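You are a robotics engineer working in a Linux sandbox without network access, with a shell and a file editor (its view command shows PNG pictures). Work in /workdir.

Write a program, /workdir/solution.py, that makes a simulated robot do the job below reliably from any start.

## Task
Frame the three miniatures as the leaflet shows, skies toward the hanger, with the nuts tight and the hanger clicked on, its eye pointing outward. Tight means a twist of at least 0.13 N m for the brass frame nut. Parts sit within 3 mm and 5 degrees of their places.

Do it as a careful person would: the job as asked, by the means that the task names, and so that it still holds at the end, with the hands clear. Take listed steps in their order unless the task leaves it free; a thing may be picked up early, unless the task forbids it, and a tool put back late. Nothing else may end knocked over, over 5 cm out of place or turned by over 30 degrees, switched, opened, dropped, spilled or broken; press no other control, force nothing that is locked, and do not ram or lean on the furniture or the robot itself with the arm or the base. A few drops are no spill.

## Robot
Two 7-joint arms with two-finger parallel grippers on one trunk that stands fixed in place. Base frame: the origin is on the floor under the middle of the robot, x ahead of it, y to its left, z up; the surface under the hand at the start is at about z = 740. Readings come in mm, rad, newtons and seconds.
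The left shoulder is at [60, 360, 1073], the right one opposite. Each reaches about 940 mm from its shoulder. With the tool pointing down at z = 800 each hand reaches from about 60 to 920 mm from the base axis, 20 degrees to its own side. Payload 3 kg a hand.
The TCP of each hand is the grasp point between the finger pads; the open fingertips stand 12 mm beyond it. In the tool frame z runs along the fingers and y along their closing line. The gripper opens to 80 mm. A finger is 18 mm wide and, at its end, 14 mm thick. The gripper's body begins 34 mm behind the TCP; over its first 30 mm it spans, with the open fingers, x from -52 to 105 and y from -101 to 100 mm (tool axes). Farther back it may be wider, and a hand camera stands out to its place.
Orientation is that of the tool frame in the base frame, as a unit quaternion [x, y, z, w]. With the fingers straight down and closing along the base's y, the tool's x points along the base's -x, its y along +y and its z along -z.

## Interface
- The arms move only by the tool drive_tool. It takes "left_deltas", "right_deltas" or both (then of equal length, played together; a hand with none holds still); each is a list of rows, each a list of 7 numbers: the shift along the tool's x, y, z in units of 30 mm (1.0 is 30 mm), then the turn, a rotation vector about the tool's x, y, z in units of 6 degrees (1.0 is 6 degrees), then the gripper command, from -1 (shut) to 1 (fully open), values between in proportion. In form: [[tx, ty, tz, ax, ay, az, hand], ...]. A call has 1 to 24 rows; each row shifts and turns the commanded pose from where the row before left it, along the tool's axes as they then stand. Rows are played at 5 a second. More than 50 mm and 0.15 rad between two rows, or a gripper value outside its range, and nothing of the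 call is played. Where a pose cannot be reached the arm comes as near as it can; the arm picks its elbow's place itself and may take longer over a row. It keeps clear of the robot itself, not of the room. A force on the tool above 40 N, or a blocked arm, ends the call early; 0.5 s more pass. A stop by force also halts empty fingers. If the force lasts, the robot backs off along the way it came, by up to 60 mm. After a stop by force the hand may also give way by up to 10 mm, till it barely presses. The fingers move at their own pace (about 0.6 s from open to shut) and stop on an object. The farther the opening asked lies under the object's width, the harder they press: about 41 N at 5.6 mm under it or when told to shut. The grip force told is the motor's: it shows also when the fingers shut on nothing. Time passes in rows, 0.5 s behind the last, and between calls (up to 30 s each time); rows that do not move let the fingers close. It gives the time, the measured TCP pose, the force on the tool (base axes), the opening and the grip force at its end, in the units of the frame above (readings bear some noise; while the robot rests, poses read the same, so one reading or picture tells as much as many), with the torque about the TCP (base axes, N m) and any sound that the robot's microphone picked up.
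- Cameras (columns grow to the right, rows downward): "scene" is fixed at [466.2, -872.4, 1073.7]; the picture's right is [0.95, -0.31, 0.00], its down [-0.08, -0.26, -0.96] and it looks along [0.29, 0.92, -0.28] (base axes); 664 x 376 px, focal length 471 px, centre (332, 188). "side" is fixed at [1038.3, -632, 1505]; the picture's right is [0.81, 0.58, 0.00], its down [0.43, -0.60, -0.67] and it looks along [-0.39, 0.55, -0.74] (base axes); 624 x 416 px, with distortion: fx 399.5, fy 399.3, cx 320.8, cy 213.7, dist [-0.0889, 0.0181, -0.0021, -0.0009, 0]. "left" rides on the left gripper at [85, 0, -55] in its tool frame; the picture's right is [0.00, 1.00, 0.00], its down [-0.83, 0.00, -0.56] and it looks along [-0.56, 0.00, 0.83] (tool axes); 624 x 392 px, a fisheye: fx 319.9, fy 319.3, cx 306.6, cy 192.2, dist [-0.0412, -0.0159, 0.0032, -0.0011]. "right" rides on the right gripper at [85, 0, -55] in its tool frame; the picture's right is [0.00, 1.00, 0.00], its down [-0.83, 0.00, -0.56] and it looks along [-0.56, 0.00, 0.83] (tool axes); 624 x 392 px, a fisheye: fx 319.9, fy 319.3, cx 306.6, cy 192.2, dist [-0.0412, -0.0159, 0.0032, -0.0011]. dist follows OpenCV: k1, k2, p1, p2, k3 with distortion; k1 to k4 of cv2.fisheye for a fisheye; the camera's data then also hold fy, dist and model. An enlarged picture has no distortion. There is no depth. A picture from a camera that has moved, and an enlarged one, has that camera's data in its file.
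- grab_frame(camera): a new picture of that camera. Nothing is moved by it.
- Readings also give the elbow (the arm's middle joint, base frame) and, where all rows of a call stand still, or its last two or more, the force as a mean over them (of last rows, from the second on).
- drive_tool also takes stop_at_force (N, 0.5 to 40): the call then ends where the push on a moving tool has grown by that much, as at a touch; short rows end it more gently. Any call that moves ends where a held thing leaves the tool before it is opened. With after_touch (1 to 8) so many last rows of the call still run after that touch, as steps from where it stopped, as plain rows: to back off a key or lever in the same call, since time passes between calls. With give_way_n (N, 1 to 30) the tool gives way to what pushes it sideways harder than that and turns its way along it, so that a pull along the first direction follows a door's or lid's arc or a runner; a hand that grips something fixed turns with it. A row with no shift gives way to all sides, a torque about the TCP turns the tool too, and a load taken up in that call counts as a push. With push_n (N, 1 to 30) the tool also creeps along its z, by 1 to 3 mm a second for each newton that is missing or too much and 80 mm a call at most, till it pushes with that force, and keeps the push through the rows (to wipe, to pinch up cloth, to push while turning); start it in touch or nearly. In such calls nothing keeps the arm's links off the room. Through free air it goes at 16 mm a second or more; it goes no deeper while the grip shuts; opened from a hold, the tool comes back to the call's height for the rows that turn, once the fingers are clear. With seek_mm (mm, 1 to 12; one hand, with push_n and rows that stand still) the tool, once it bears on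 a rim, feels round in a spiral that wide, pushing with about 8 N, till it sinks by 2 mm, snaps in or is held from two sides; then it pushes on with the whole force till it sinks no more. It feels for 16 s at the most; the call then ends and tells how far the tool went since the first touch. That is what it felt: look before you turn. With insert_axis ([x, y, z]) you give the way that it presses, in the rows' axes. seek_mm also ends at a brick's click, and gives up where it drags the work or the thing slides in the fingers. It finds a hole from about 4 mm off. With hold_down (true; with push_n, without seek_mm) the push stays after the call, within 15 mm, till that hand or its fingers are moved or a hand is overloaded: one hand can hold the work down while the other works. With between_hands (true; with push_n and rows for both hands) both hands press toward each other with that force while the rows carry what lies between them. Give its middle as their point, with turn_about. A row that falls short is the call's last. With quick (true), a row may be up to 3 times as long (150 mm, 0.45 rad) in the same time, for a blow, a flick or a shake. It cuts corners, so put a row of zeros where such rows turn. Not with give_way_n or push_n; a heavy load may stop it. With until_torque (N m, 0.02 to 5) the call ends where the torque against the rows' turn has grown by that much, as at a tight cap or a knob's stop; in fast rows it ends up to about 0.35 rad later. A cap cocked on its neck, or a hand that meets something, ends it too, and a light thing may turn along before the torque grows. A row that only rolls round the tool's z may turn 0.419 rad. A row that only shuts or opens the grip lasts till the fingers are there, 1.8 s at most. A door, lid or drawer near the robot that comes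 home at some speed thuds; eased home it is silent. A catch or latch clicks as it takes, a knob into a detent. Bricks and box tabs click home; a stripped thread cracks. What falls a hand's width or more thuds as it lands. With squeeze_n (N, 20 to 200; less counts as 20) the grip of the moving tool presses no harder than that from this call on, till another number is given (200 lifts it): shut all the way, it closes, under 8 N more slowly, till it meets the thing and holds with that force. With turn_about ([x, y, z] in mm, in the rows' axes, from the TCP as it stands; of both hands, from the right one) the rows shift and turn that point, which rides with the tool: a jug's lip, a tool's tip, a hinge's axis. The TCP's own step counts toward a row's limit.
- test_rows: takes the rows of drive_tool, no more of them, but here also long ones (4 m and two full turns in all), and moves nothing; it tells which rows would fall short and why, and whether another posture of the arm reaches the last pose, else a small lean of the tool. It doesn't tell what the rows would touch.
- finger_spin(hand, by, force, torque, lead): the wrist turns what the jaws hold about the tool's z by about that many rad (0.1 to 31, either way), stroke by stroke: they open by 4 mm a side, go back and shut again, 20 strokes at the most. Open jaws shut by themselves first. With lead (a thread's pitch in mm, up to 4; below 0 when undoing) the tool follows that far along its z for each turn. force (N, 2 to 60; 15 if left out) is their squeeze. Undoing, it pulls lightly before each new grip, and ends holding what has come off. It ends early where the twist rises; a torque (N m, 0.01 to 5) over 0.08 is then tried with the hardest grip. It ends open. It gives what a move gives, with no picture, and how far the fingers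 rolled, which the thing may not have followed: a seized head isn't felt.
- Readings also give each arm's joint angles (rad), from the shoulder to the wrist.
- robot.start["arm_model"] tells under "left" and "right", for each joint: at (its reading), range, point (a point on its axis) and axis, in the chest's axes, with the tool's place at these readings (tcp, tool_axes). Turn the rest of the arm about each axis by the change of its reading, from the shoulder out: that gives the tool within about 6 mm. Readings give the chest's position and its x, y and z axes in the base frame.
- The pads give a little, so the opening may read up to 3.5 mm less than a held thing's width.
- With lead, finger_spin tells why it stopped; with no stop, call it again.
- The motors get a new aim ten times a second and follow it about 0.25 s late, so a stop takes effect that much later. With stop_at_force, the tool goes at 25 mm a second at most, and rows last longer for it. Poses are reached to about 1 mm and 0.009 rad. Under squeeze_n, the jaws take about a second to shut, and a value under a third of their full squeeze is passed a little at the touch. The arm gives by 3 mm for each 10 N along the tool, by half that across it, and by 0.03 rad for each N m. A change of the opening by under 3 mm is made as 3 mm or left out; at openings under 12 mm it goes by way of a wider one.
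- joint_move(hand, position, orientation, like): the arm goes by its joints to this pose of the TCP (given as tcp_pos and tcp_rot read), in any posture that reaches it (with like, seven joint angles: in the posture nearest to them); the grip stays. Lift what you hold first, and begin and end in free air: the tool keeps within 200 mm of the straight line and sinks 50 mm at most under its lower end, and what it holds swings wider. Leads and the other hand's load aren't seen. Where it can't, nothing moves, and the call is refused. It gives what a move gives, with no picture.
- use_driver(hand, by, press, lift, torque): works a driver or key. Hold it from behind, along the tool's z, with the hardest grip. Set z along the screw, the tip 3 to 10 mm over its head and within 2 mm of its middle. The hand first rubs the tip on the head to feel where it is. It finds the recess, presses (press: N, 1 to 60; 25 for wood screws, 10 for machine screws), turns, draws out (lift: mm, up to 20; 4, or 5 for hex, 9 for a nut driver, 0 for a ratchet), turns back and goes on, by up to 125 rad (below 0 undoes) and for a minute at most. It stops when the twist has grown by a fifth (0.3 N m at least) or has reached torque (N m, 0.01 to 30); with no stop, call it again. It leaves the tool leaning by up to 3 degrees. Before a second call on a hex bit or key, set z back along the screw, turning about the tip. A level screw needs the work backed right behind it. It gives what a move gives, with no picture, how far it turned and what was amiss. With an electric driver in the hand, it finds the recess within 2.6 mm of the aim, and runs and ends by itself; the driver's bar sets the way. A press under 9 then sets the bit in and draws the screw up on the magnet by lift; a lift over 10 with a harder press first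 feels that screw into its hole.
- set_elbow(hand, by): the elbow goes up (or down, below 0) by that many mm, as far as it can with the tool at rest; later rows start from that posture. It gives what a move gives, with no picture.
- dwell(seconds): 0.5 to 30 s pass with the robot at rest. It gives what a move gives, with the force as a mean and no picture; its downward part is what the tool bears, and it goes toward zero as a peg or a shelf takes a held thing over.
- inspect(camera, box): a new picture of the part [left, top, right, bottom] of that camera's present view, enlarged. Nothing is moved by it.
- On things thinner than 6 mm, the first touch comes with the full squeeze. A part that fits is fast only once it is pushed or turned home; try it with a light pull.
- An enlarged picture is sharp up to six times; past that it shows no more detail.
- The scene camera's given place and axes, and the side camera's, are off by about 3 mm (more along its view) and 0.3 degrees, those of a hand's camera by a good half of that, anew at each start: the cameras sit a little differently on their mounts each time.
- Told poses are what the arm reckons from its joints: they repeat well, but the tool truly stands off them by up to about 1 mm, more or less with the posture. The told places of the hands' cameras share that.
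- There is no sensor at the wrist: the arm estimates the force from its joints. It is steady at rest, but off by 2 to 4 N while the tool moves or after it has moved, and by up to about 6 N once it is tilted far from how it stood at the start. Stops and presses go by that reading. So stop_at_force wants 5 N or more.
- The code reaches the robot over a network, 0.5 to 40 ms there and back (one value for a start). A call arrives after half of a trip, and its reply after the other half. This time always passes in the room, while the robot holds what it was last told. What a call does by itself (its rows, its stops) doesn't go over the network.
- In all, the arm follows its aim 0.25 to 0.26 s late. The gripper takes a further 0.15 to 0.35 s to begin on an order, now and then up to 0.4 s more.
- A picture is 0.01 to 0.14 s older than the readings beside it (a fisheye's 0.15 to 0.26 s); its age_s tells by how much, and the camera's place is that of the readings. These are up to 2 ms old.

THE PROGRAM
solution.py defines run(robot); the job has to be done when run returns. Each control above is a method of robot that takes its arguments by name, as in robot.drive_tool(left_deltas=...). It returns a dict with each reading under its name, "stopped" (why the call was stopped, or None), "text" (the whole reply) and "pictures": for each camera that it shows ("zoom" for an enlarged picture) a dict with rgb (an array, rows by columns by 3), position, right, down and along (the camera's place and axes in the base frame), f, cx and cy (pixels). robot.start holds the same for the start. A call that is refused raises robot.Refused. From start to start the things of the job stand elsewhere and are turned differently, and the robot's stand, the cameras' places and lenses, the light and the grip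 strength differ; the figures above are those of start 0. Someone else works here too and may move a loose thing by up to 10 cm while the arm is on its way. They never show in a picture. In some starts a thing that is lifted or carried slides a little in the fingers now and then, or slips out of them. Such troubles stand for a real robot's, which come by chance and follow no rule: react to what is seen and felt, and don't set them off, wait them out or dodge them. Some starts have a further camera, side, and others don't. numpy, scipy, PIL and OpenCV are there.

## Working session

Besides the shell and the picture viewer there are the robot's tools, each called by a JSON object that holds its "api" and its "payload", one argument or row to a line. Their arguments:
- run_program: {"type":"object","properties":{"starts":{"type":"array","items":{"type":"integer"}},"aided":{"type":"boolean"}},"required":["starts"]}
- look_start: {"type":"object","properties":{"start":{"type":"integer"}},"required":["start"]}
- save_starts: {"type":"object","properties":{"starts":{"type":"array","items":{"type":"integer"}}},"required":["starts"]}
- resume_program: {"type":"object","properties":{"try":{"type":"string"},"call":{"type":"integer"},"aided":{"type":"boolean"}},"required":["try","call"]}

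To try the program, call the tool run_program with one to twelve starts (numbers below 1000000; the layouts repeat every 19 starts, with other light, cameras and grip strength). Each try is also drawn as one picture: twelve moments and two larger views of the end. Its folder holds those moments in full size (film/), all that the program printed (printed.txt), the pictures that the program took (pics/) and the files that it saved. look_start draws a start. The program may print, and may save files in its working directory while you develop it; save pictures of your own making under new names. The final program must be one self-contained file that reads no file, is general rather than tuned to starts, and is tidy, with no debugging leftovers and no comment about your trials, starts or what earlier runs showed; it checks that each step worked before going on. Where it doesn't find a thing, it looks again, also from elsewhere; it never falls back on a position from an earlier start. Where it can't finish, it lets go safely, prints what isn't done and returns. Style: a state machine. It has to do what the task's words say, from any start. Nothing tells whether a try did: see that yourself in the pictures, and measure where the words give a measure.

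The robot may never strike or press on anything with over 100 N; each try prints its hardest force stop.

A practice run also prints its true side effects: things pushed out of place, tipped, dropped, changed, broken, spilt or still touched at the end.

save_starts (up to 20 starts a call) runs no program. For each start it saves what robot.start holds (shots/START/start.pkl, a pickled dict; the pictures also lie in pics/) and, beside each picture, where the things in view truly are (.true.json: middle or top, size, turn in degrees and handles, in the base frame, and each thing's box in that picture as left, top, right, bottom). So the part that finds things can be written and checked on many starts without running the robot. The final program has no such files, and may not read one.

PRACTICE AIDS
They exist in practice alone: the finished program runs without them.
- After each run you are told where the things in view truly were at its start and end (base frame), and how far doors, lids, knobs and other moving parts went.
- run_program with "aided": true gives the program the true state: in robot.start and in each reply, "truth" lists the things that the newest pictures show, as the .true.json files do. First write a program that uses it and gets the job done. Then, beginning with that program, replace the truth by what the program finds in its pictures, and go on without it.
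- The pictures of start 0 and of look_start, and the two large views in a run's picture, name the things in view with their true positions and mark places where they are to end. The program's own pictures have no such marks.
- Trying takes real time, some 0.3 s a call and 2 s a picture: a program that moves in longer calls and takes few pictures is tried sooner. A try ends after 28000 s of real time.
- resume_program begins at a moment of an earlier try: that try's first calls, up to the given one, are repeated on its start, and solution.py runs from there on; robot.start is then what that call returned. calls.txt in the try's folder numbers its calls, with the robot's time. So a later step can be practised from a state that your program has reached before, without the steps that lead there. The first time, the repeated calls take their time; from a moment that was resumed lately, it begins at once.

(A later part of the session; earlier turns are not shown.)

```bash
cd /workdir && cat src/g_job.py | head -330
```

```text
# ------------------------------------------------------------------ the job

class Job:
    """A state machine: each state is a method that does one thing and returns the next state."""
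    PATIENCE = 14  # setbacks in a row before it gives up
    NUDGES = ((0, 0), (0, 0), (0.7, 0), (-0.7, 0), (0, 0.7), (0, -0.7))

    def __init__(self, robot):
        self.robot = robot
        self.arms = [Arm(robot, "left"), Arm(robot, "right")]
        self.arm = self.arms[0]      # the one at work; the other is parked
        self.scene = Scene()
        self.planner = Planner(self.scene, self.arms)
        self.steps = list(LEAFLET)   # still to be done
        self.pick = self.step = self.target = self.lost = None
        self.draw_by = self.surveys = self.setbacks = self.picks = self.misses = 0
        self.shunned, self.lookouts = [], []

    def run(self):
        state = self.prepare
        while state:
            checkpoint(self, state)  # DEV
            try:
                state = state()
            except (Setback, self.robot.Refused) as setback:
                print(f"Setback: {setback}.")
                log("SETBACK", setback)  # DEV
                if getattr(setback, "lost", None):
                    self.lose(setback.lost)
                self.setbacks += 1
                state = self.recover if self.setbacks < self.PATIENCE else self.finish

    # finding and choosing

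    def prepare(self):
        for arm in self.arms:
            for nearer in (0, 80, 160):
                arm.move(shift(nearer, 0, 0) @ arm.parking, step=45)
                if arm.calibrate():
                    break
        return self.survey

    def survey(self):
        """Look the whole table over, each time from somewhat other places."""
        offset = shift(*((0, 0, 0), (30, 70, -50), (40, -70, -30))[self.surveys % 3])
        self.surveys += 1
        views, worker = [], self.arm
        for arm in sorted(self.arms, key=lambda arm: arm is not worker):
            self.use(arm)
            inner, outer = (220, 480) if arm.side > 0 else (-40, -330)
            for x, y in ((450, inner), (680, inner), (680, outer), (450, outer)):
                self.travel(offset @ tool_pose(x, y, TABLE + 340, tilt=15))
                views.append(arm.look())
                if arm.load:
                    views[-1].blockers.append((arm.pose @ arm.load.pose, [arm.load.kind.shape.bounds(3)]))
            note_table_tints(views[-4:])
            arm.table_tint = views[-1].table_tint
        self.use(worker)
        wanted = [kind for kind, _ in self.steps]
        if worker.load:
            wanted.remove(worker.load.kind)
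        self.scene.update(TopView(views), wanted)
        return self.carry if worker.load else self.plan

    def seek(self):
        """Look from the next lookout for a part that fell or was moved."""
        (place, roll), kind, scene = self.lookouts.pop(0), self.lost.kind, self.scene
        self.use(self.arm if self.arm.side * place[1, 3] > -100 else self.arms[int(place[1, 3] < 0)])
        arm, (x, y) = self.arm, np.clip(place[:2, 3], (380, -650), (900, 750))
        arm.opening = OPEN
        self.travel(tool_pose(x, y, TABLE + 190, arm.easy_yaw(place) + roll * arm.side) @ shift(30))
        view, tried = arm.look(moved(place, [point for point, _ in circle(0, 0, 0, 260)])), []
        for fit in sightings(view, kind, place[:3, 3], 110):
            thing = Thing(kind, fit.pose, view.eye)
            if len(tried) < 3 and merit_of(view, kind, fit) > 0.45 and not is_among(thing, scene.parts() + tried):
                tried.append(thing)
                pose = self.look_closely(thing)
                if pose is not None:
                    scene.loose.append(Thing(kind, pose, astray=True))
                    self.lookouts.clear()
                    return self.plan
        if self.lookouts:
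            return self.seek
        scene.doubted.append(self.lost)
        return self.survey

    def plan(self):
        """Choose what to take next: a part to seat, else a part or the frame to bring within reach."""
        if not self.steps:
            return self.finish
        self.picks += 1
        if self.picks % 8 == 0:
            raise Setback("the work makes no headway")
        kind = self.steps[0][0]
        things = [thing for thing in self.scene.loose if thing.kind is kind]
        things = [thing for thing in things if thing.astray] or things
        if not things:
            raise Setback(f"no {kind.name} is to be seen", Thing(kind, self.scene.frame.pose))
        for margin, spare in ((0.8, 18), (-2.5, 12)):
            for self.pick in self.choices(things, margin, spare):
                if self.pick:
                    log("pick", self.pick.arm.name, self.pick.thing.kind.name, self.pick.tool[:3, 3], yaw_of(self.pick.tool), lean_of(self.pick.tool), self.pick.arm.stretch(self.pick.tool), margin, self.pick.grip.shove)  # DEV
                    return self.look
        raise Setback(f"no hand can get at the {kind.name}", things[0])

    def choices(self, things, margin, spare):
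        """The picks that would help to get one of the things seated, the best first."""
        planner, first, steps = self.planner, things[0], self.steps_for(things[0].kind)

        def pick(thing, grips):
            return planner.pick([thing], planner.ways_with(grips), margin, spare - 9, self.shunned)

        if first.astray and (len(self.shunned) % 3 == 2 or (margin < 0 and self.picks % 2)):
            yield pick(first, grips_to_shove(first, planner.way_to_shove(first)))
        ways = list(planner.ways_to_seat(steps, spare))
        if first.kind is BAR and len(steps) == BAR.count and margin > 0 and not planner.is_ready_for_bars(self.steps):
            ways = []
        level = [thing for thing in things if roll_of(thing.pose) < 5 and tip_of(thing.pose) < 15]
        yield planner.pick(level, ways, margin, spare - 9, self.shunned)
        self.draw_by, blocker = planner.room_to_draw(planner.distance_to_draw(self.steps))
        if self.draw_by >= 15 and not (ways and first.astray):
            yield pick(self.scene.frame, planner.grips_on_frame([RAIL] if margin > 0 else [RAIL, BAR]))
        for fetch in filter(None, (pick(thing, grips_to_fetch(thing)) for thing in things if ways)):
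            if planner.spot(fetch.arm, first.kind, fetch.grip, fetch.tool, ways, planner.lane(self.steps)) is not None:
                yield fetch
        if blocker:
            yield pick(blocker, grips_to_fetch(blocker))

    def look(self):
        """Make sure from close by where the chosen thing lies."""
        arm, thing, kind, planned = self.pick.arm, self.pick.thing, self.pick.thing.kind, self.pick.tool
        self.use(arm)
        arm.opening = OPEN
        self.travel(shift(z=kind.standoff) @ planned)
        if thing.kind is FRAME:
            self.locate_frame(arm.look())
        else:
            pose = self.look_closely(thing)
            if pose is None:
                self.shunned.append(planned)
                raise Setback(f"the {kind.name} is not where it was seen", thing)
            thing.pose, thing.eye = pose, None
        if not arm.reaches(self.pick.tool, 1) or np.abs(self.pick.tool - planned)[:3, :3].max() > 0.12:
            return self.plan
        return self.grasp if self.pick.grip.shove is None else self.shove

    # taking and carrying

    def grasp(self):
        arm, thing, tool, width = self.arm, self.pick.thing, self.pick.tool, self.pick.grip.width
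        obstacles, lost = self.scene.obstacles(but=thing), None if thing.kind is FRAME else thing
        self.shunned.append(tool)
        arm.grip(opening_for(tool, width, obstacles, 3) or width + 3.5)
        arm.settle(shift(z=26 if thing.astray else 14) @ tool, 0.5)
        arm.lower(tool[2, 3], step=3, force=7)
        log("grasp", arm.opening, arm.pose[:3, 3] - tool[:3, 3], arm.stopped[:20])  # DEV
        if arm.pose[2, 3] > tool[2, 3] + 2:
            raise Setback(f"the fingers landed on something beside the {thing.kind.name}", lost)
        arm.grip(0)
        if abs(arm.gap - width + 1) > 3.5:
            raise Setback(f"the fingers did not close on the {thing.kind.name}", lost)
        self.shunned.pop()
        if thing.kind is FRAME:
            return self.draw_frame
        held = inverse(arm.pose) @ thing.pose
        centring = shift(y=inverse(self.pick.grip.pose)[1, 3] - held[1, 3])
        arm.load, arm.heard, self.misses = Load(thing.kind, centring @ held, arm.gap), "", 0
        self.scene.loose.remove(thing)
        arm.lift()
        return self.carry

    def shove(self):
        """Slide a part that no grip can take out of its corner, under the shut fingertips."""
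        arm, thing, tool = self.arm, self.pick.thing, self.pick.tool
        self.shunned.append(tool)
        self.lose(thing)
        arm.grip(0)
        arm.move(shift(z=10) @ tool)
        arm.lower(TABLE + FINGERTIP + 1, step=1.5)
        pressed = shift(z=-1.5) @ arm.aim
        arm.play([pressed] + arm.path(pressed, shift(*self.pick.grip.shove) @ pressed, 2), stop_at_force=14)
        arm.aim = arm.pose
        arm.lift()
        return self.seek

    def draw_frame(self):
        arm, start = self.arm, self.arm.pose
        arm.move(shift(-self.draw_by) @ arm.aim, step=6)
        self.scene.frame.pose = shift(*(arm.pose - start)[:2, 3]) @ self.scene.frame.pose
        self.let_go()
        self.travel(shift(z=FRAME.standoff) @ self.pick.tool)
        self.locate_frame(arm.look())
        return self.plan

    def carry(self):
        """Go on to the seat if this hand can put the part there, else to a handier place."""
        arm, load = self.arm, self.arm.load
        seating = self.planner.seating(arm, inverse(load.pose), self.steps_for(load.kind), spare=8)
        is_square = tip_of(FINGERS_DOWN @ load.pose) < max(load.kind.tilts) + 4 and roll_of(inverse(load.pose)) < 2.5
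        if not (seating and is_square and abs(load.gap - load.kind.width) < 5):
            return self.set_down
        _, self.step, yaw = seating
        self.target = self.step[1] @ turn(z=yaw)
        return self.align

    def set_down(self):
        arm, kind, planner = self.arm, self.arm.load.kind, self.planner
        steps, grip = self.steps_for(kind), Grip(inverse(arm.load.pose), arm.load.gap, 0)
        for ways in (list(planner.ways_to_seat(steps)) if steps else [], []):
            tool = planner.spot(arm, kind, grip, arm.pose, ways, planner.lane(self.steps))
            if tool is not None:
                break
        else:
            raise Setback(f"there is no room to put the {kind.name} down")
        self.travel(shift(z=28) @ tool)
        arm.lower(tool[2, 3] + 4, step=5, force=8) or arm.lower(tool[2, 3] - 3, step=1.2)
        log("set_down", tool[:3, 3], lean_of(tool), arm.pose[2, 3] - tool[2, 3])  # DEV
        if arm.pose[2, 3] > tool[2, 3] + 9:
            raise Setback(f"something lies where the {kind.name} was to be put")
        held = arm.pose @ arm.load.pose
        self.scene.loose.append(Thing(kind, settled(held), astray=tip_of(held) > 20))
        self.let_go()
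        return self.plan

    # seating

    def align(self):
        """Hold the part over its seat, and measure both in the same picture."""
        arm, kind, scene = self.arm, self.arm.load.kind, self.scene
        aside = shift(-self.target[0, 3] if kind is RAIL else 0, 0, 45)
        before = scene.frame.pose
        self.travel(before @ aside @ self.target @ inverse(arm.load.pose))
        seat = moved(before @ self.target, corners(box(150, 150, (0, 5))))
        view = self.look_at_load(seat if kind in (*FLATS, BAR) else None)
        self.locate_frame(view)
        if apart(before @ self.target, scene.frame.pose @ self.target) > 8:
            return self.carry
        if kind in (NUT, HANGER):
            self.find_post()
        return self.insert

    def insert(self):
        """Lower the part until it touches; if that is too early, try again a little aside."""
        arm, kind = self.arm, self.arm.load.kind
        tool = self.scene.frame.pose @ self.target @ inverse(arm.load.pose)
        if lean_of(tool) > max(kind.tilts) + 6:
            return self.set_down
        above, deep_enough = shift(z=kind.lead_in + 4) @ tool, tool[2, 3] + kind.slack
        if kind is PANE:  # its pocket is too shallow to go by sight, so the rim is felt first
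            arm.move(above @ shift(y=3.5), step=15)
            arm.lower(tool[2, 3] - 4, step=1.0, force=6)
            deep_enough = arm.pose[2, 3] - 1.5
            log("rim", arm.pose[2, 3] - tool[2, 3])  # DEV
        arm.settle(above @ shift(*self.NUDGES[self.misses]), 0.2)
        arm.lower(tool[2, 3] - 4, step=1.2, force=7)
        log("insert", kind.name, arm.pose[:3, 3] - tool[:3, 3], wrapped(yaw_of(arm.pose) - yaw_of(tool)), lean_of(tool), arm.stopped[:16])  # DEV
        if arm.pose[2, 3] < deep_enough:
            return self.tighten if kind is NUT else self.release
        arm.lift()
        self.misses += 1
        return self.align if self.misses < len(self.NUDGES) else self.set_down

    def tighten(self):
        """Run the nut down its stud, then turn it on with the hardest grip and measure the twist."""
        arm, height = self.arm, (self.scene.frame.pose @ self.target)[2, 3] + NUT.tips + FINGERTIP
        for attempt in range(7):
            arm.spin(by=19, lead=NUT_PITCH, force=25, torque=1.5 * TIGHT)
            log("spin", arm.pose[2, 3] - height, self.robot.last["text"].split("fingers rolled")[-1][:150].replace("\n", " "))  # DEV
            if "on nothing" in arm.stopped:
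                break
            is_down = arm.stopped or attempt >= 2
            arm.move(tool_pose(*arm.pose[:2, 3], height + (0.5 if is_down else 2.5), arm.easy_yaw(arm.pose) + 50))
            if is_down and arm.wring(2.5 * TIGHT) > 1.2 * TIGHT:
                return self.release
        raise Setback("the nut did not come tight")

    def release(self):
        self.let_go()
        return self.check

    def check(self):
        """See that the part sits where the leaflet shows it."""
        arm, scene, (kind, seat) = self.arm, self.scene, self.step
        place = scene.frame.pose @ seat
        arm.opening = OPEN
        self.travel(shift(z=place[2, 3] + 30 + kind.standoff - arm.aim[2, 3]) @ arm.aim)
        view = arm.look(moved(place, corners(box(150, 150, (0, 5)))) if kind in (*FLATS, BAR) else None)
        self.locate_frame(view, [self.step])
        place = scene.frame.pose @ seat
        if kind in (NUT, HANGER):
            view = arm.look(moved(place, corners(kind.shape.bounds(15))))
        view.blockers += scene.blockers()
        fit = find_pose(view, kind.shape, place, (1.5, 1.5, 0, 0, 0, 0), (1, 1, 1, 1, 1, kind.swing / 2))
        miss = inverse(place) @ fit.pose
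        log("check", kind.name, merit_of(view, kind, fit), miss[:3, 3], rotation_vector(miss), unlikeness(view, kind, fit.pose))  # DEV
        if merit_of(view, kind, fit) < 0.45 or np.abs(miss[:3, 3]).max() > (4 if kind is PANE else 3) or abs(yaw_of(miss)) > 4:
            raise Setback(f"the {kind.name} does not sit right", Thing(kind, place))
        return self.press if kind is HANGER else self.tick_off

    def press(self):
        """Press straight on the hanger's cap with the shut fingertips, until it is heard to snap."""
        arm = self.arm
        cap = self.scene.frame.pose @ self.target @ shift(z=HANGER_TOP + FINGERTIP)
        arm.grip(0)
        for aside in self.NUDGES[1:]:
            arm.move(shift(*np.multiply(aside, 2), 8) @ tool_pose(*cap[:3, 3], yaw_of(arm.aim)), step=15)
            arm.lower(cap[2, 3] - 8, step=1.5)
            for _ in range(20):
                if "snap" in arm.heard or arm.force[2] > 34 or "limit" in arm.stopped:
                    break
                arm.play([shift(*0.1 * arm.force[:2], -1.5) @ arm.aim] * 2)
            log("press", arm.pose[:3, 3] - cap[:3, 3], arm.force, arm.heard)  # DEV
            arm.lift()
            if "snap" in arm.heard:
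                return self.tick_off
        raise Setback("the hanger did not click")

    def tick_off(self):
        self.scene.seated.append(self.step)
        self.steps = [step for step in self.steps if step is not self.step]
        self.setbacks = self.picks = 0
        self.shunned.clear()
        return self.plan

    # trouble and the end

    def recover(self):
        if self.arm.load:
```

```bash
cd /workdir && cat src/g_job.py | tail -n +331
```

```text
            self.arm.lift()
        else:
            self.let_go()
        return self.seek if self.lookouts else self.survey

    def finish(self):
        try:
            if self.arm.load:
                self.set_down()
        except (Setback, self.robot.Refused):
            self.arm.lower(TABLE + 12, step=4)
        try:
            self.let_go()
            self.travel(self.arm.parking)
        except (Setback, self.robot.Refused) as setback:
            print(f"Could not park: {setback}.")
        if self.steps:
            print("Not done:", ", ".join(kind.name for kind, _ in self.steps))
        else:
            print("The miniatures are framed, the nuts are tight and the hanger is on.")
        return None

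    # shared by the states

    def steps_for(self, kind):
        """The steps that a part of that kind could do now."""
        return list(itertools.takewhile(lambda step: step[0] is kind, self.steps))

    def lose(self, thing):
        """Note where to look for a part that is no longer where it was: there, then all round."""
        self.lost, self.scene.loose = thing, [other for other in self.scene.loose if other is not thing]
        place = shift(*thing.middle[:2], TABLE + 15)
        self.lookouts = ([(place, roll) for roll in (45, -15, 105)]
                         + [(place @ turn(z=yaw) @ shift(160), 45) for yaw in range(0, 360, 60)])

    def use(self, arm):
        if arm is not self.arm or arm.is_wound():
            self.travel(self.arm.parking)
            self.arm.unwind()
            self.arm = arm

    def travel(self, goal):
        """Up, across and down, at the lowest height that clears everything on the way."""
        arm = self.arm
        obstacles = self.scene.obstacles() if self.scene.frame else np.zeros((0, 3))
        solids = [] if not arm.load else [arm.load.kind.shape.bounds(0)]
        for height in TABLE + np.array([45, 70, 90, 130, 190, 270]):
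            up, over = (arm.within_reach(shift(z=max(0, height - pose[2, 3])) @ pose) for pose in (arm.aim, goal))
            if all(not touches(pose, hand_solids(OPEN), obstacles, 8)
                   and not (solids and touches(pose @ arm.load.pose, solids, obstacles, 12))
                   for pose in arm.path(up, over, 20)):
                break
        arm.move(up, over, arm.within_reach(goal), step=28 if arm.load else 45)

    def let_go(self):
        self.arm.load = None
        if self.arm.opening == 0:
            self.arm.grip(self.arm.gap + 6)
        self.arm.lift()

    def look_closely(self, thing):
        view = self.arm.look(moved(thing.pose, corners(thing.kind.shape.bounds(18))))
        view.blockers += self.scene.blockers(margin=-1)
        return examine(view, thing, self.scene.parts(but=thing))

    def look_at_load(self, points):
        """Measure how the part sits in the fingers, in a picture that holds the points too."""
        arm, load = self.arm, self.arm.load
        held, shape = arm.pose @ load.pose, load.kind.shape
        view = arm.look(None if points is None else np.r_[points, moved(held, corners(shape.bounds(8)))])
        depth = 0.05 if load.kind is PANE else 2  # glass shows too faintly to tell its distance
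        freedom = (2, 0.5, depth / 2, 0.3, depth, 0.3 if load.kind.period else 0)
        fit = find_pose(view, shape, held, (3, 1, depth, 0, depth, 0), freedom)
        log("held", fit.support, (inverse(held) @ fit.pose)[:3, 3], rotation_vector(inverse(held) @ fit.pose))  # DEV
        load.pose = inverse(arm.pose) @ fit.pose
        view.blockers.append((fit.pose, np.add(shape.solids, [[-1], [1]])))
        return view

    def locate_frame(self, view, just_done=()):
        """Measure where the frame lies now; once both rails cover it, by the parts in it too."""
        frame, seated = self.scene.frame, [*self.scene.seated, *just_done]
        covered = sum(kind is RAIL for kind, _ in seated) == RAIL.count
        shape = frame_with(seated, Shape.joined if covered else Shape.covered).shape
        guess = lying(*frame.pose[:2, 3], TABLE + 2, yaw_of(frame.pose))
        fit = find_pose(view, shape, guess, (6, 6, 3, 0, 0, 2), (3, 3, 2, 0.4, 0.4, 1))
        log("frame", fit.support, (inverse(frame.pose) @ fit.pose)[:2, 3], fit.pose[2, 3], rotation_vector(inverse(levelled(fit.pose)) @ fit.pose)[:2], yaw_of(fit.pose))  # DEV
        if fit.support < 0.55:
            raise Setback("the frame is not where it was seen")
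        frame.pose = fit.pose

    def find_post(self):
        """Go close, and place the frame exactly by the stud or peg that the part goes on."""
        arm, frame, kind = self.arm, self.scene.frame, self.arm.load.kind
        shape = STUD if kind is NUT else PEG
        tip = frame.pose @ self.target @ shift(z=kind.lead_in)
        lookout = shift(z=14) @ tip @ inverse(arm.load.pose) if kind is NUT else arm.aim @ shift(-20)
        arm.move(arm.within_reach(lookout), step=10)
        view = self.look_at_load(moved(tip, corners(shape.bounds(10))))
        view.blockers += self.scene.blockers()[1:]
        fit = find_pose(view, shape, tip, (3, 3, 0, 0, 0, 0), (2, 2, 0.2, 0, 0, 0))
        log("post", fit.support, (fit.pose - tip)[:3, 3], fit.spread[:3])  # DEV
        if fit.support > 0.55:
            frame.pose = shift(*(fit.pose - tip)[:3, 3]) @ frame.pose


def run(robot):
    Job(robot).run()
```

```bash
cd /workdir && cat src/d_finding.py
```

```text
# ------------------------------------------------------------------ finding things

@dataclass(eq=False)
class Thing:
    kind: Kind
    pose: np.ndarray
    eye: np.ndarray = None  # where it was seen from, if its distance from there is uncertain
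    astray: bool = False    # whether it fell or was pushed there

    @property
    def middle(self):
        return moved(self.pose, self.kind.shape.bounds(0).mean(axis=0))


def some_of(chosen, count):
    """So many indices, evenly spread over those that are chosen."""
    return np.flatnonzero(chosen)[np.linspace(0, chosen.sum() - 1, count).astype(int)]


def note_table_tints(views):
    """Find the table's tint in each view of one camera; its hue is the commonest one."""
    points = grid(np.arange(450, 900, 6.0), np.arange(-450, 650, 6.0), TABLE).reshape(-1, 3)
    tints = [tint_of(view.colours(points[view.shows(points)])) for view in views]
    counts, *bins = np.histogram2d(*np.concatenate(tints)[:, :2].T, bins=100, range=[(-1, 1)] * 2)
    peak = np.unravel_index(cv2.GaussianBlur(counts, (0, 0), 2).argmax(), counts.shape)
    hue = [bins[k][peak[k]] + 0.01 for k in (0, 1)]
    for view, tint in zip(views, tints):
        misses = np.hypot(*(tint[:, :2] - hue).T)
        view.table_tint = np.median(tint[misses < misses.min() + 0.08], axis=0)


class TopView:
    """The table as seen from straight above, each part of it from the nearest view."""
    PITCH = 1.5
    points = grid(np.arange(250, 1080, PITCH), np.arange(-720, 870, PITCH), TABLE + 14)

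    def __init__(self, views):
        self.views = views
        size = self.points.shape[:2]
        self.source, bare, nearest = np.full(size, -1), np.zeros(size, np.uint8), np.full(size, 550.0)
        self.edges, self.haze = np.zeros((2, *size, 2), np.float32)
        for index, view in enumerate(views):
            distance = np.linalg.norm(self.points[..., :2] - view.eye[:2], axis=2)
            best = distance < nearest
            best[best] = view.shows(self.points[best])
            rgb = sample(view.image, view.project(self.points))
            tints = tint_of(cv2.blur(rgb, (3, 3))[best]) - view.table_tint
            nearest[best], self.source[best] = distance[best], index
            bare[best] = np.hypot(tints[:, 0], tints[:, 1]) < 0.13
            self.edges[best], self.haze[best] = (layer[best] for layer in self.edge_fields(rgb))
        self.bare = cv2.morphologyEx(bare, cv2.MORPH_OPEN, np.ones((7, 7)))
        between = np.maximum.accumulate(self.bare) & np.maximum.accumulate(self.bare[::-1])[::-1]
        self.on_table = (cv2.dilate(between, np.ones((21, 1))) > 0) & (self.source >= 0) & (self.points[..., 0] < 1020)

    @classmethod
    def cells(cls, points):
        cells = np.round((points - cls.points[0, 0])[:, :2] / cls.PITCH)
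        return tuple(np.clip(cells, 0, np.subtract(cls.points.shape[:2], 1)).T.astype(np.int32))

    @staticmethod
    def edge_fields(rgb):
        """Edges as vectors about 1 long: all of them, at twice the angle at which they run, and
        those of blue, which glass brightens, running with the brighter side to their left."""
        levels = np.log(rgb + 20)
        dx, dy = (cv2.Sobel(levels, -1, *order, scale=1 / 8) for order in ((0, 1), (1, 0)))
        energy = dx * dx + dy * dy + 0.02 ** 2
        doubled = np.dstack([(dy * dy - dx * dx).sum(axis=2), -2 * (dx * dy).sum(axis=2)])
        return (doubled / energy.sum(axis=2, keepdims=True),
                np.dstack([dy[..., 2], -dx[..., 2]]) / np.sqrt(energy[..., 2:]))

    def matches(self, kind):
        """The places where the outline of that kind of thing shows, the clearest first."""
        shape, stride = kind.shape, 1 if kind.radius < 60 else 2
        pitch = self.PITCH * stride
        edges, fold = (self.haze, 1) if kind is PANE else (self.edges, 2)
        edges = 100 * cv2.GaussianBlur(edges, (0, 0), 0.7 * stride)[::stride, ::stride]
        border, (rows, columns, _) = int(kind.radius / pitch) + 2, edges.shape
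        layers = [np.pad((edges @ (np.cos(angle), np.sin(angle))).astype(np.int16), border)
                  for angle in np.radians(np.arange(0, 360, 10 * fold))]
        on_top = some_of((shape.tangents[:, 2] == 0) & (shape.points[:, 2] > 1)
                         & ~hidden(shape.points, (0, 0, 1e5), np.eye(4), shape.solids, -0.2), 50 * stride)
        best, best_yaw = np.zeros((rows, columns), np.int16), np.zeros((rows, columns))
        for yaw in np.arange(0, max(kind.period, 1), np.degrees(1.7 * pitch / kind.radius)):
            cells = np.round(moved(turn(z=yaw), shape.points[on_top])[:, :2] / pitch).astype(int) + border
            headings = np.degrees(np.arctan2(shape.tangents[on_top, 1], shape.tangents[on_top, 0])) + yaw
            score = np.zeros_like(best)
            for (row, column), heading in zip(cells, headings):
                score += layers[round(heading / 10) % len(layers)][row:row + rows, column:column + columns]
            best_yaw[score > best] = yaw
            best = np.maximum(best, score)
        points, source, on_table = (a[::stride, ::stride] for a in (self.points, self.source, self.on_table))
        peaks = (best == cv2.dilate(best, np.ones((9, 9)))) & (best > 25 * len(on_top)) & on_table
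        for cell in sorted(map(tuple, np.argwhere(peaks)), key=lambda cell: -best[cell]):
            view = self.views[source[cell]]
            pose = lying(*points[cell], best_yaw[cell]) @ shift(z=-shape.points[on_top, 2].max())
            yield view, at_height(pose, view.eye, max(pose[2, 3], TABLE))

    def find(self, kind, count, known=(), doubted=()):
        """Up to so many things of that kind, other than the known ones, the surest first."""
        sightings, sure = [], []
        for view, guess in itertools.islice(self.matches(kind), 150):
            if len(sure) >= count or len(sightings) > count + 12:
                break
            guess = min((guess, guess @ turn(z=180)), key=lambda pose: unlikeness(view, kind, pose))
            if unlikeness(view, kind, guess) > 1.5 or is_known(kind, guess, [*known, *sure]):
                continue
            freedom = (3, 3, kind.radius / 20, 0, 0, kind.swing)
            fit = find_pose(view, kind.shape, guess, (3, 3, 0, 0, 0, kind.swing), freedom)
            alone = self.bare[self.cells(moved(fit.pose, corners(kind.shape.bounds(5))))].mean()
            merit = fit.support - 0.4 * unlikeness(view, kind, fit.pose) ** 2 + 0.3 * alone
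            merit -= sum(0.3 for thing in doubted if thing.kind is kind and apart(thing.pose, fit.pose) < 15)
            sightings.append((merit, Thing(kind, fit.pose, view.eye)))
            if merit > 0.88:
                sure.append(sightings[-1][1])
        found = []
        for merit, thing in sorted(sightings, key=lambda sighting: -sighting[0]):
            if merit > 0.15 and len(found) < count and not is_known(kind, thing.pose, [*known, *found]):
                found.append(thing)
                thing.merit = merit  # DEV
        return found


def at_height(pose, eye, z):
    """The pose, slid to that height along the line of sight."""
    ray = pose[:3, 3] - eye
    return shift(*ray * (z - pose[2, 3]) / ray[2]) @ pose


def is_known(kind, pose, things):
    """Whether one of the things lies in that place, and might be mistaken for that kind."""
    for thing in things:
        offset = np.abs(inverse(thing.pose) @ pose)[:2, 3]
        if thing.kind is kind or (kind, thing.kind) == (BAR, RAIL):
            if (offset < 0.8 * thing.kind.shape.bounds(0)[1, :2]).all():
                return True
        elif abs(thing.kind.radius - kind.radius) < 20 and offset.max() < 10:
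            return True
    return False


def is_among(thing, others):
    """Whether a thing is only another sighting of one of the others."""
    for other in others:
        surveyed = other.eye is not None
        if other.kind is thing.kind or (surveyed and other.kind in FLATS and thing.kind in FLATS):
            offset = np.abs(other.middle - thing.middle) @ (1, 1, 0.3)
            askew = np.linalg.norm(np.cross(other.pose[:3, 0], thing.pose[:3, 0])) * bool(thing.kind.period)
            if offset + askew * thing.kind.radius < (15 if surveyed or thing.kind not in FLATS else 5):
                return True
    return False


def tint_miss(seen, tint):
    return np.linalg.norm(seen[..., :len(tint)] - tint, axis=-1) / (0.07 + 0.3 * np.hypot(*tint[:2]))


def unlikeness(view, kind, pose):
    """How far the colours at that pose are from those of that kind; under 1 they agree."""
    if kind is PANE:  # glass brightens blue, and lets no stark contrast through
        rim = kind.shape.points
        inward = np.cross((0, 0, 1), kind.shape.tangents) * 3
        inside, outside = (view.colours(moved(pose, rim + step))[:, 2] for step in (inward, -inward))
        face = grid(np.arange(-36, 36, 0.7), np.arange(-24, 24, 0.7), 3.0)
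        rgb, near = sample(view.image, view.project(moved(pose, face))) + 5, np.ones((7, 7))
        least, usual = np.percentile(cv2.erode(rgb.min(axis=2), near) / cv2.dilate(rgb.max(axis=2), near), (1.5, 50))
        return np.clip(3 * np.mean(inside < 1.04 * outside) - 0.3, 0, 0.8) + max(0, 0.8 - usual) + 2 * (least < 0.32)
    patch = grid(*[np.linspace(-0.1, 0.1, 5) * min(kind.radius, 50)] * 2, 0.0).reshape(-1, 3)
    misses = []
    for point, tint in kind.swatches:
        seen = np.median(tint_of(view.colours(moved(pose, patch + point))), axis=0) - view.table_tint
        misses.append(tint_miss(seen, tint))
    return np.mean(misses)


class Search:
    """Looks for a thing that may lie anyhow: poses are drawn at random, and the likeliest are
    bettered in small steps until their edges lie on those of the picture."""
    HEADINGS, POINTS = 12, 36

    def __init__(self, view, kind, centre, radius):
        self.view, self.kind, self.centre, self.radius = view, kind, centre, radius
        self.random = np.random.default_rng(0)
        shape, (low, high) = kind.shape, kind.shape.bounds(0)
        self.middle, self.half = (low + high) / 2, (high - low) / 2
        self.sights = Rotation.random(150, 0).apply((0, 0, 1))
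        chosen = []
        for sight in self.sights:
            seen, lengthwise = facing(shape, self.middle + 300 * sight), shape.lengthwise()
            groups = [group for group in (seen & lengthwise, seen & ~lengthwise) if group.any()]
            chosen.append(np.concatenate([some_of(group, self.POINTS // len(groups)) for group in groups]))
        patches = [point for point, _ in kind.swatches] or [(x, y, 3) for x, y in
                   ((37, 14), (37, -14), (-37, 14), (-37, -14), (20, 25), (20, -25), (-20, 25), (-20, -25))]
        self.points = np.float32([(np.r_[shape.points[some], patches] - self.middle).T for some in chosen])
        self.tangents = np.float32([shape.tangents[some].T for some in chosen])

    def likenesses(self, scale):
        """For each of the thing's swatches, how much the pixels look like it."""
        if self.kind is PANE:
            blue = np.log(self.view.image[..., 2] + 20)
            return [0.5 + 0.5 * np.tanh(30 * (blue - cv2.GaussianBlur(blue, (0, 0), 4 * scale)))] * 8
        tints = tint_of(self.view.image) - self.view.table_tint
        return [np.exp(-0.5 * tint_miss(tints, tint) ** 2) for _, tint in self.kind.swatches]

    def edge_distances(self, length):
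        """For each heading, how far the pixels are from an edge of that length that runs that way."""
        slopes = [slope / (self.view.image + 20) for slope in self.view.slopes]
        x, y = np.meshgrid(*[np.arange(-length // 2, length // 2 + 1)] * 2)
        strengths = []
        for angle in np.arange(self.HEADINGS) * np.pi / self.HEADINGS:
            cos, sin = np.float32([np.cos(angle), np.sin(angle)])
            line = np.exp(-(x * sin - y * cos) ** 2 - (x * x + y * y) * 4 / length ** 2)
            slope = cv2.filter2D(slopes[0] * sin - slopes[1] * cos, -1, line / line.sum())
            strengths.append(np.linalg.norm(slope, axis=2))
        least = np.maximum(0.02, 0.75 * cv2.dilate(np.max(strengths, axis=0), np.ones((3, 3))))
        return [cv2.distanceTransform(np.uint8(strength < least), cv2.DIST_L2, 3) for strength in strengths]

    def scores(self, maps, turns, places):
        """How well the poses, given in the camera's axes, lie on the maps of nearness to edges."""
        lens, (width, height) = self.view.picture, self.view.size
        turns, places = np.float32(turns), np.float32(places)
        sights = (np.einsum("nij,ni->nj", turns, -places) @ np.float32(self.sights.T)).argmax(axis=1)
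        x, y, z = (turns @ self.points[sights] + places[..., None]).swapaxes(0, 1)
        dx, dy, dz = (turns @ self.tangents[sights]).swapaxes(0, 1)
        x, y, count = x / z, y / z, self.POINTS
        headings = np.arctan2(dy - y[:, :count] * dz, dx - x[:, :count] * dz) * (self.HEADINGS / np.pi)
        columns = np.clip(x * lens["f"] + lens["cx"], 0, width - 1).astype(int)
        rows = np.clip(y * lens["f"] + lens["cy"], 0, height - 1).astype(int)
        edges = maps[np.rint(headings).astype(int) % self.HEADINGS, rows[:, :count], columns[:, :count]]
        colours = maps[np.arange(self.HEADINGS, len(maps)), rows[:, count:], columns[:, count:]]
        return (edges.mean(axis=1) + 0.4 * colours.mean(axis=1)) * self.is_possible(turns, places)

    def draw(self, count):
        """Random poses on or a little above the table, in the camera's axes."""
        shares = self.random.uniform(-1, 1, (count, 6))
        shares[:, 1:4] *= self.random.choice([0, 0.5, 1, 1], (count, 3))
        turns = Rotation.from_euler("ZYX", shares[:, :3] * (180, *self.kind.tumble[::-1]), degrees=True).as_matrix()
        heights = TABLE + np.abs(turns[:, 2]) @ self.half + 35 * np.abs(shares[:, 3])
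        back = inverse(self.view.pose)
        return back[:3, :3] @ turns, moved(back, np.c_[self.centre[:2] + self.radius * shares[:, 4:], heights])

    def vary(self, turns, places, step):
        levers = np.maximum(np.sqrt(self.half @ self.half - self.half ** 2), 15)
        turned = Rotation.from_rotvec(self.random.normal(size=places.shape) * step / levers).as_matrix()
        depth = self.random.normal(size=(len(places), 1)) * step * min(0.006, 0.4 / self.kind.radius)
        return turns @ turned, places * (1 + depth) + self.random.normal(size=places.shape) * step / 2

    def poses(self):
        """The likeliest poses within the radius of the centre, with their scores."""
        scale = self.view.picture["f"] / np.linalg.norm(self.centre - self.view.eye)  # pixels to a mm
        coarse = min(5, self.kind.radius / 5)
        distances, likenesses = self.edge_distances(2 * int(scale * coarse)), self.likenesses(scale)
        turns, places = self.draw(int(np.clip(600 * (self.radius / coarse) ** 2, 8e4, 8e5)))
        for blur, count in zip(np.geomspace(coarse, 0.7, 4), (1500, 500, 150, 40)):
            maps = [np.exp(-0.5 * (distance / np.float32(blur * scale)) ** 2) for distance in distances]
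            maps = np.float32([near - 0.5 * cv2.blur(near, (int(8 * blur * scale),) * 2) for near in maps]
                              + [cv2.blur(like, (int(blur * scale) + 1,) * 2) for like in likenesses])
            maps[:, [0, -1]] = maps[..., [0, -1]] = 0.1
            scores = np.concatenate([self.scores(maps, turns[k:k + 5000], places[k:k + 5000])
                                     for k in range(0, len(turns), 5000)])
            best = self.distinct(turns, places, scores)[:count]
            turns, places, scores = turns[best], places[best], scores[best]
            for step in np.geomspace(blur, blur / 4, 60):
                new_turns, new_places = self.vary(turns, places, step)
                new_scores = self.scores(maps, new_turns, new_places)
                better = new_scores > scores
                turns[better], places[better] = new_turns[better], new_places[better]
                scores[better] = new_scores[better]
        for index in self.distinct(turns, places, scores):
            pose = shift(*places[index])
            pose[:3, :3] = turns[index]
            yield self.view.pose @ pose @ shift(*-self.middle), scores[index]

    def is_possible(self, turns, places):
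        """Which poses neither sink into the table, nor float high above it, nor are seen edge on."""
        up, faces = self.view.pose[2, :3], self.half.min() / self.half
        lowest = places @ up + self.view.eye[2] - np.abs(up @ turns) @ self.half
        area = np.abs(np.einsum("nij,ni->nj", turns, places)) @ faces / np.linalg.norm(places, axis=1)
        return (lowest > TABLE - 6) & (lowest < TABLE + 42) & (area > 0.45)

    def distinct(self, turns, places, scores):
        """The indices of the poses from the best down, less those that are much like a better one."""
        order = np.argsort(-scores)[:20000]
        cells = np.c_[20 * places[order, :2] / places[order, 2:], turns[order, :, 2]] * 21 / np.sqrt(self.radius)
        return order[np.sort(np.unique(np.rint(cells), axis=0, return_index=True)[1])]


def merit_of(view, kind, fit):
    """How well edges and colours bear out a fit; 1 at the most."""
    shown = view.shows(moved(fit.pose, kind.shape.points)).mean()
    return fit.support * min(1, 0.35 + shown) - 0.25 * max(0, unlikeness(view, kind, fit.pose) - 0.7)


def sightings(view, kind, centre, radius):
    """Fits of things that lie anyhow within the radius of the centre, the likeliest first."""
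    fits = [(fit_pose(view, kind.shape, pose, (2, 2, 2, 4, 4, kind.swing)), score)
            for pose, score in Search(view, kind, centre, radius).poses()]
    return [fit for fit, score in sorted(fits, key=lambda fit: -merit_of(view, kind, fit[0]) - fit[1])]


def examine(view, thing, others):
    """The thing's pose in a close view, or None. It may lie on something, or lean on it."""
    kind, eye = thing.kind, view.eye if thing.eye is None else thing.eye

    def guesses():
        spans = (7, 7, 5, 0, 0, 1.2 * kind.swing)
        yield from ((thing.pose @ turn(z=yaw), spans) for yaw in range(0, 360, 45 if kind is HANGER else 360))
        yield from ((at_height(thing.pose, eye, TABLE + z), spans) for z in (2, 12))
        yield from ((fit.pose, (2, 2, 5, 0, 0, 0)) for fit in sightings(view, kind, thing.middle, 25)[:6])

    merit, pose = 0, thing.pose
    for guess, spans in guesses():
        fit = find_pose(view, kind.shape, guess, spans, (3, 3, 2, 3, 3, kind.swing))
        if merit_of(view, kind, fit) > merit + 0.03 and not is_among(Thing(kind, fit.pose), others):
            merit, pose = merit_of(view, kind, fit), fit.pose
        if merit > (0.88 if kind in FLATS else 0.82):
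            break
    log("examine", kind.name, merit, (inverse(thing.pose) @ pose)[:3, 3], pose[:3, 3], tip_of(pose))  # DEV
    if merit < (0.75 if kind in FLATS else 0.66):
        return None
    if kind.radius * np.radians(tip_of(pose)) < 1.2:
        return fit_pose(view, kind.shape, levelled(pose), (1, 1, 1, 0, 0, kind.swing)).pose
    return pose
```

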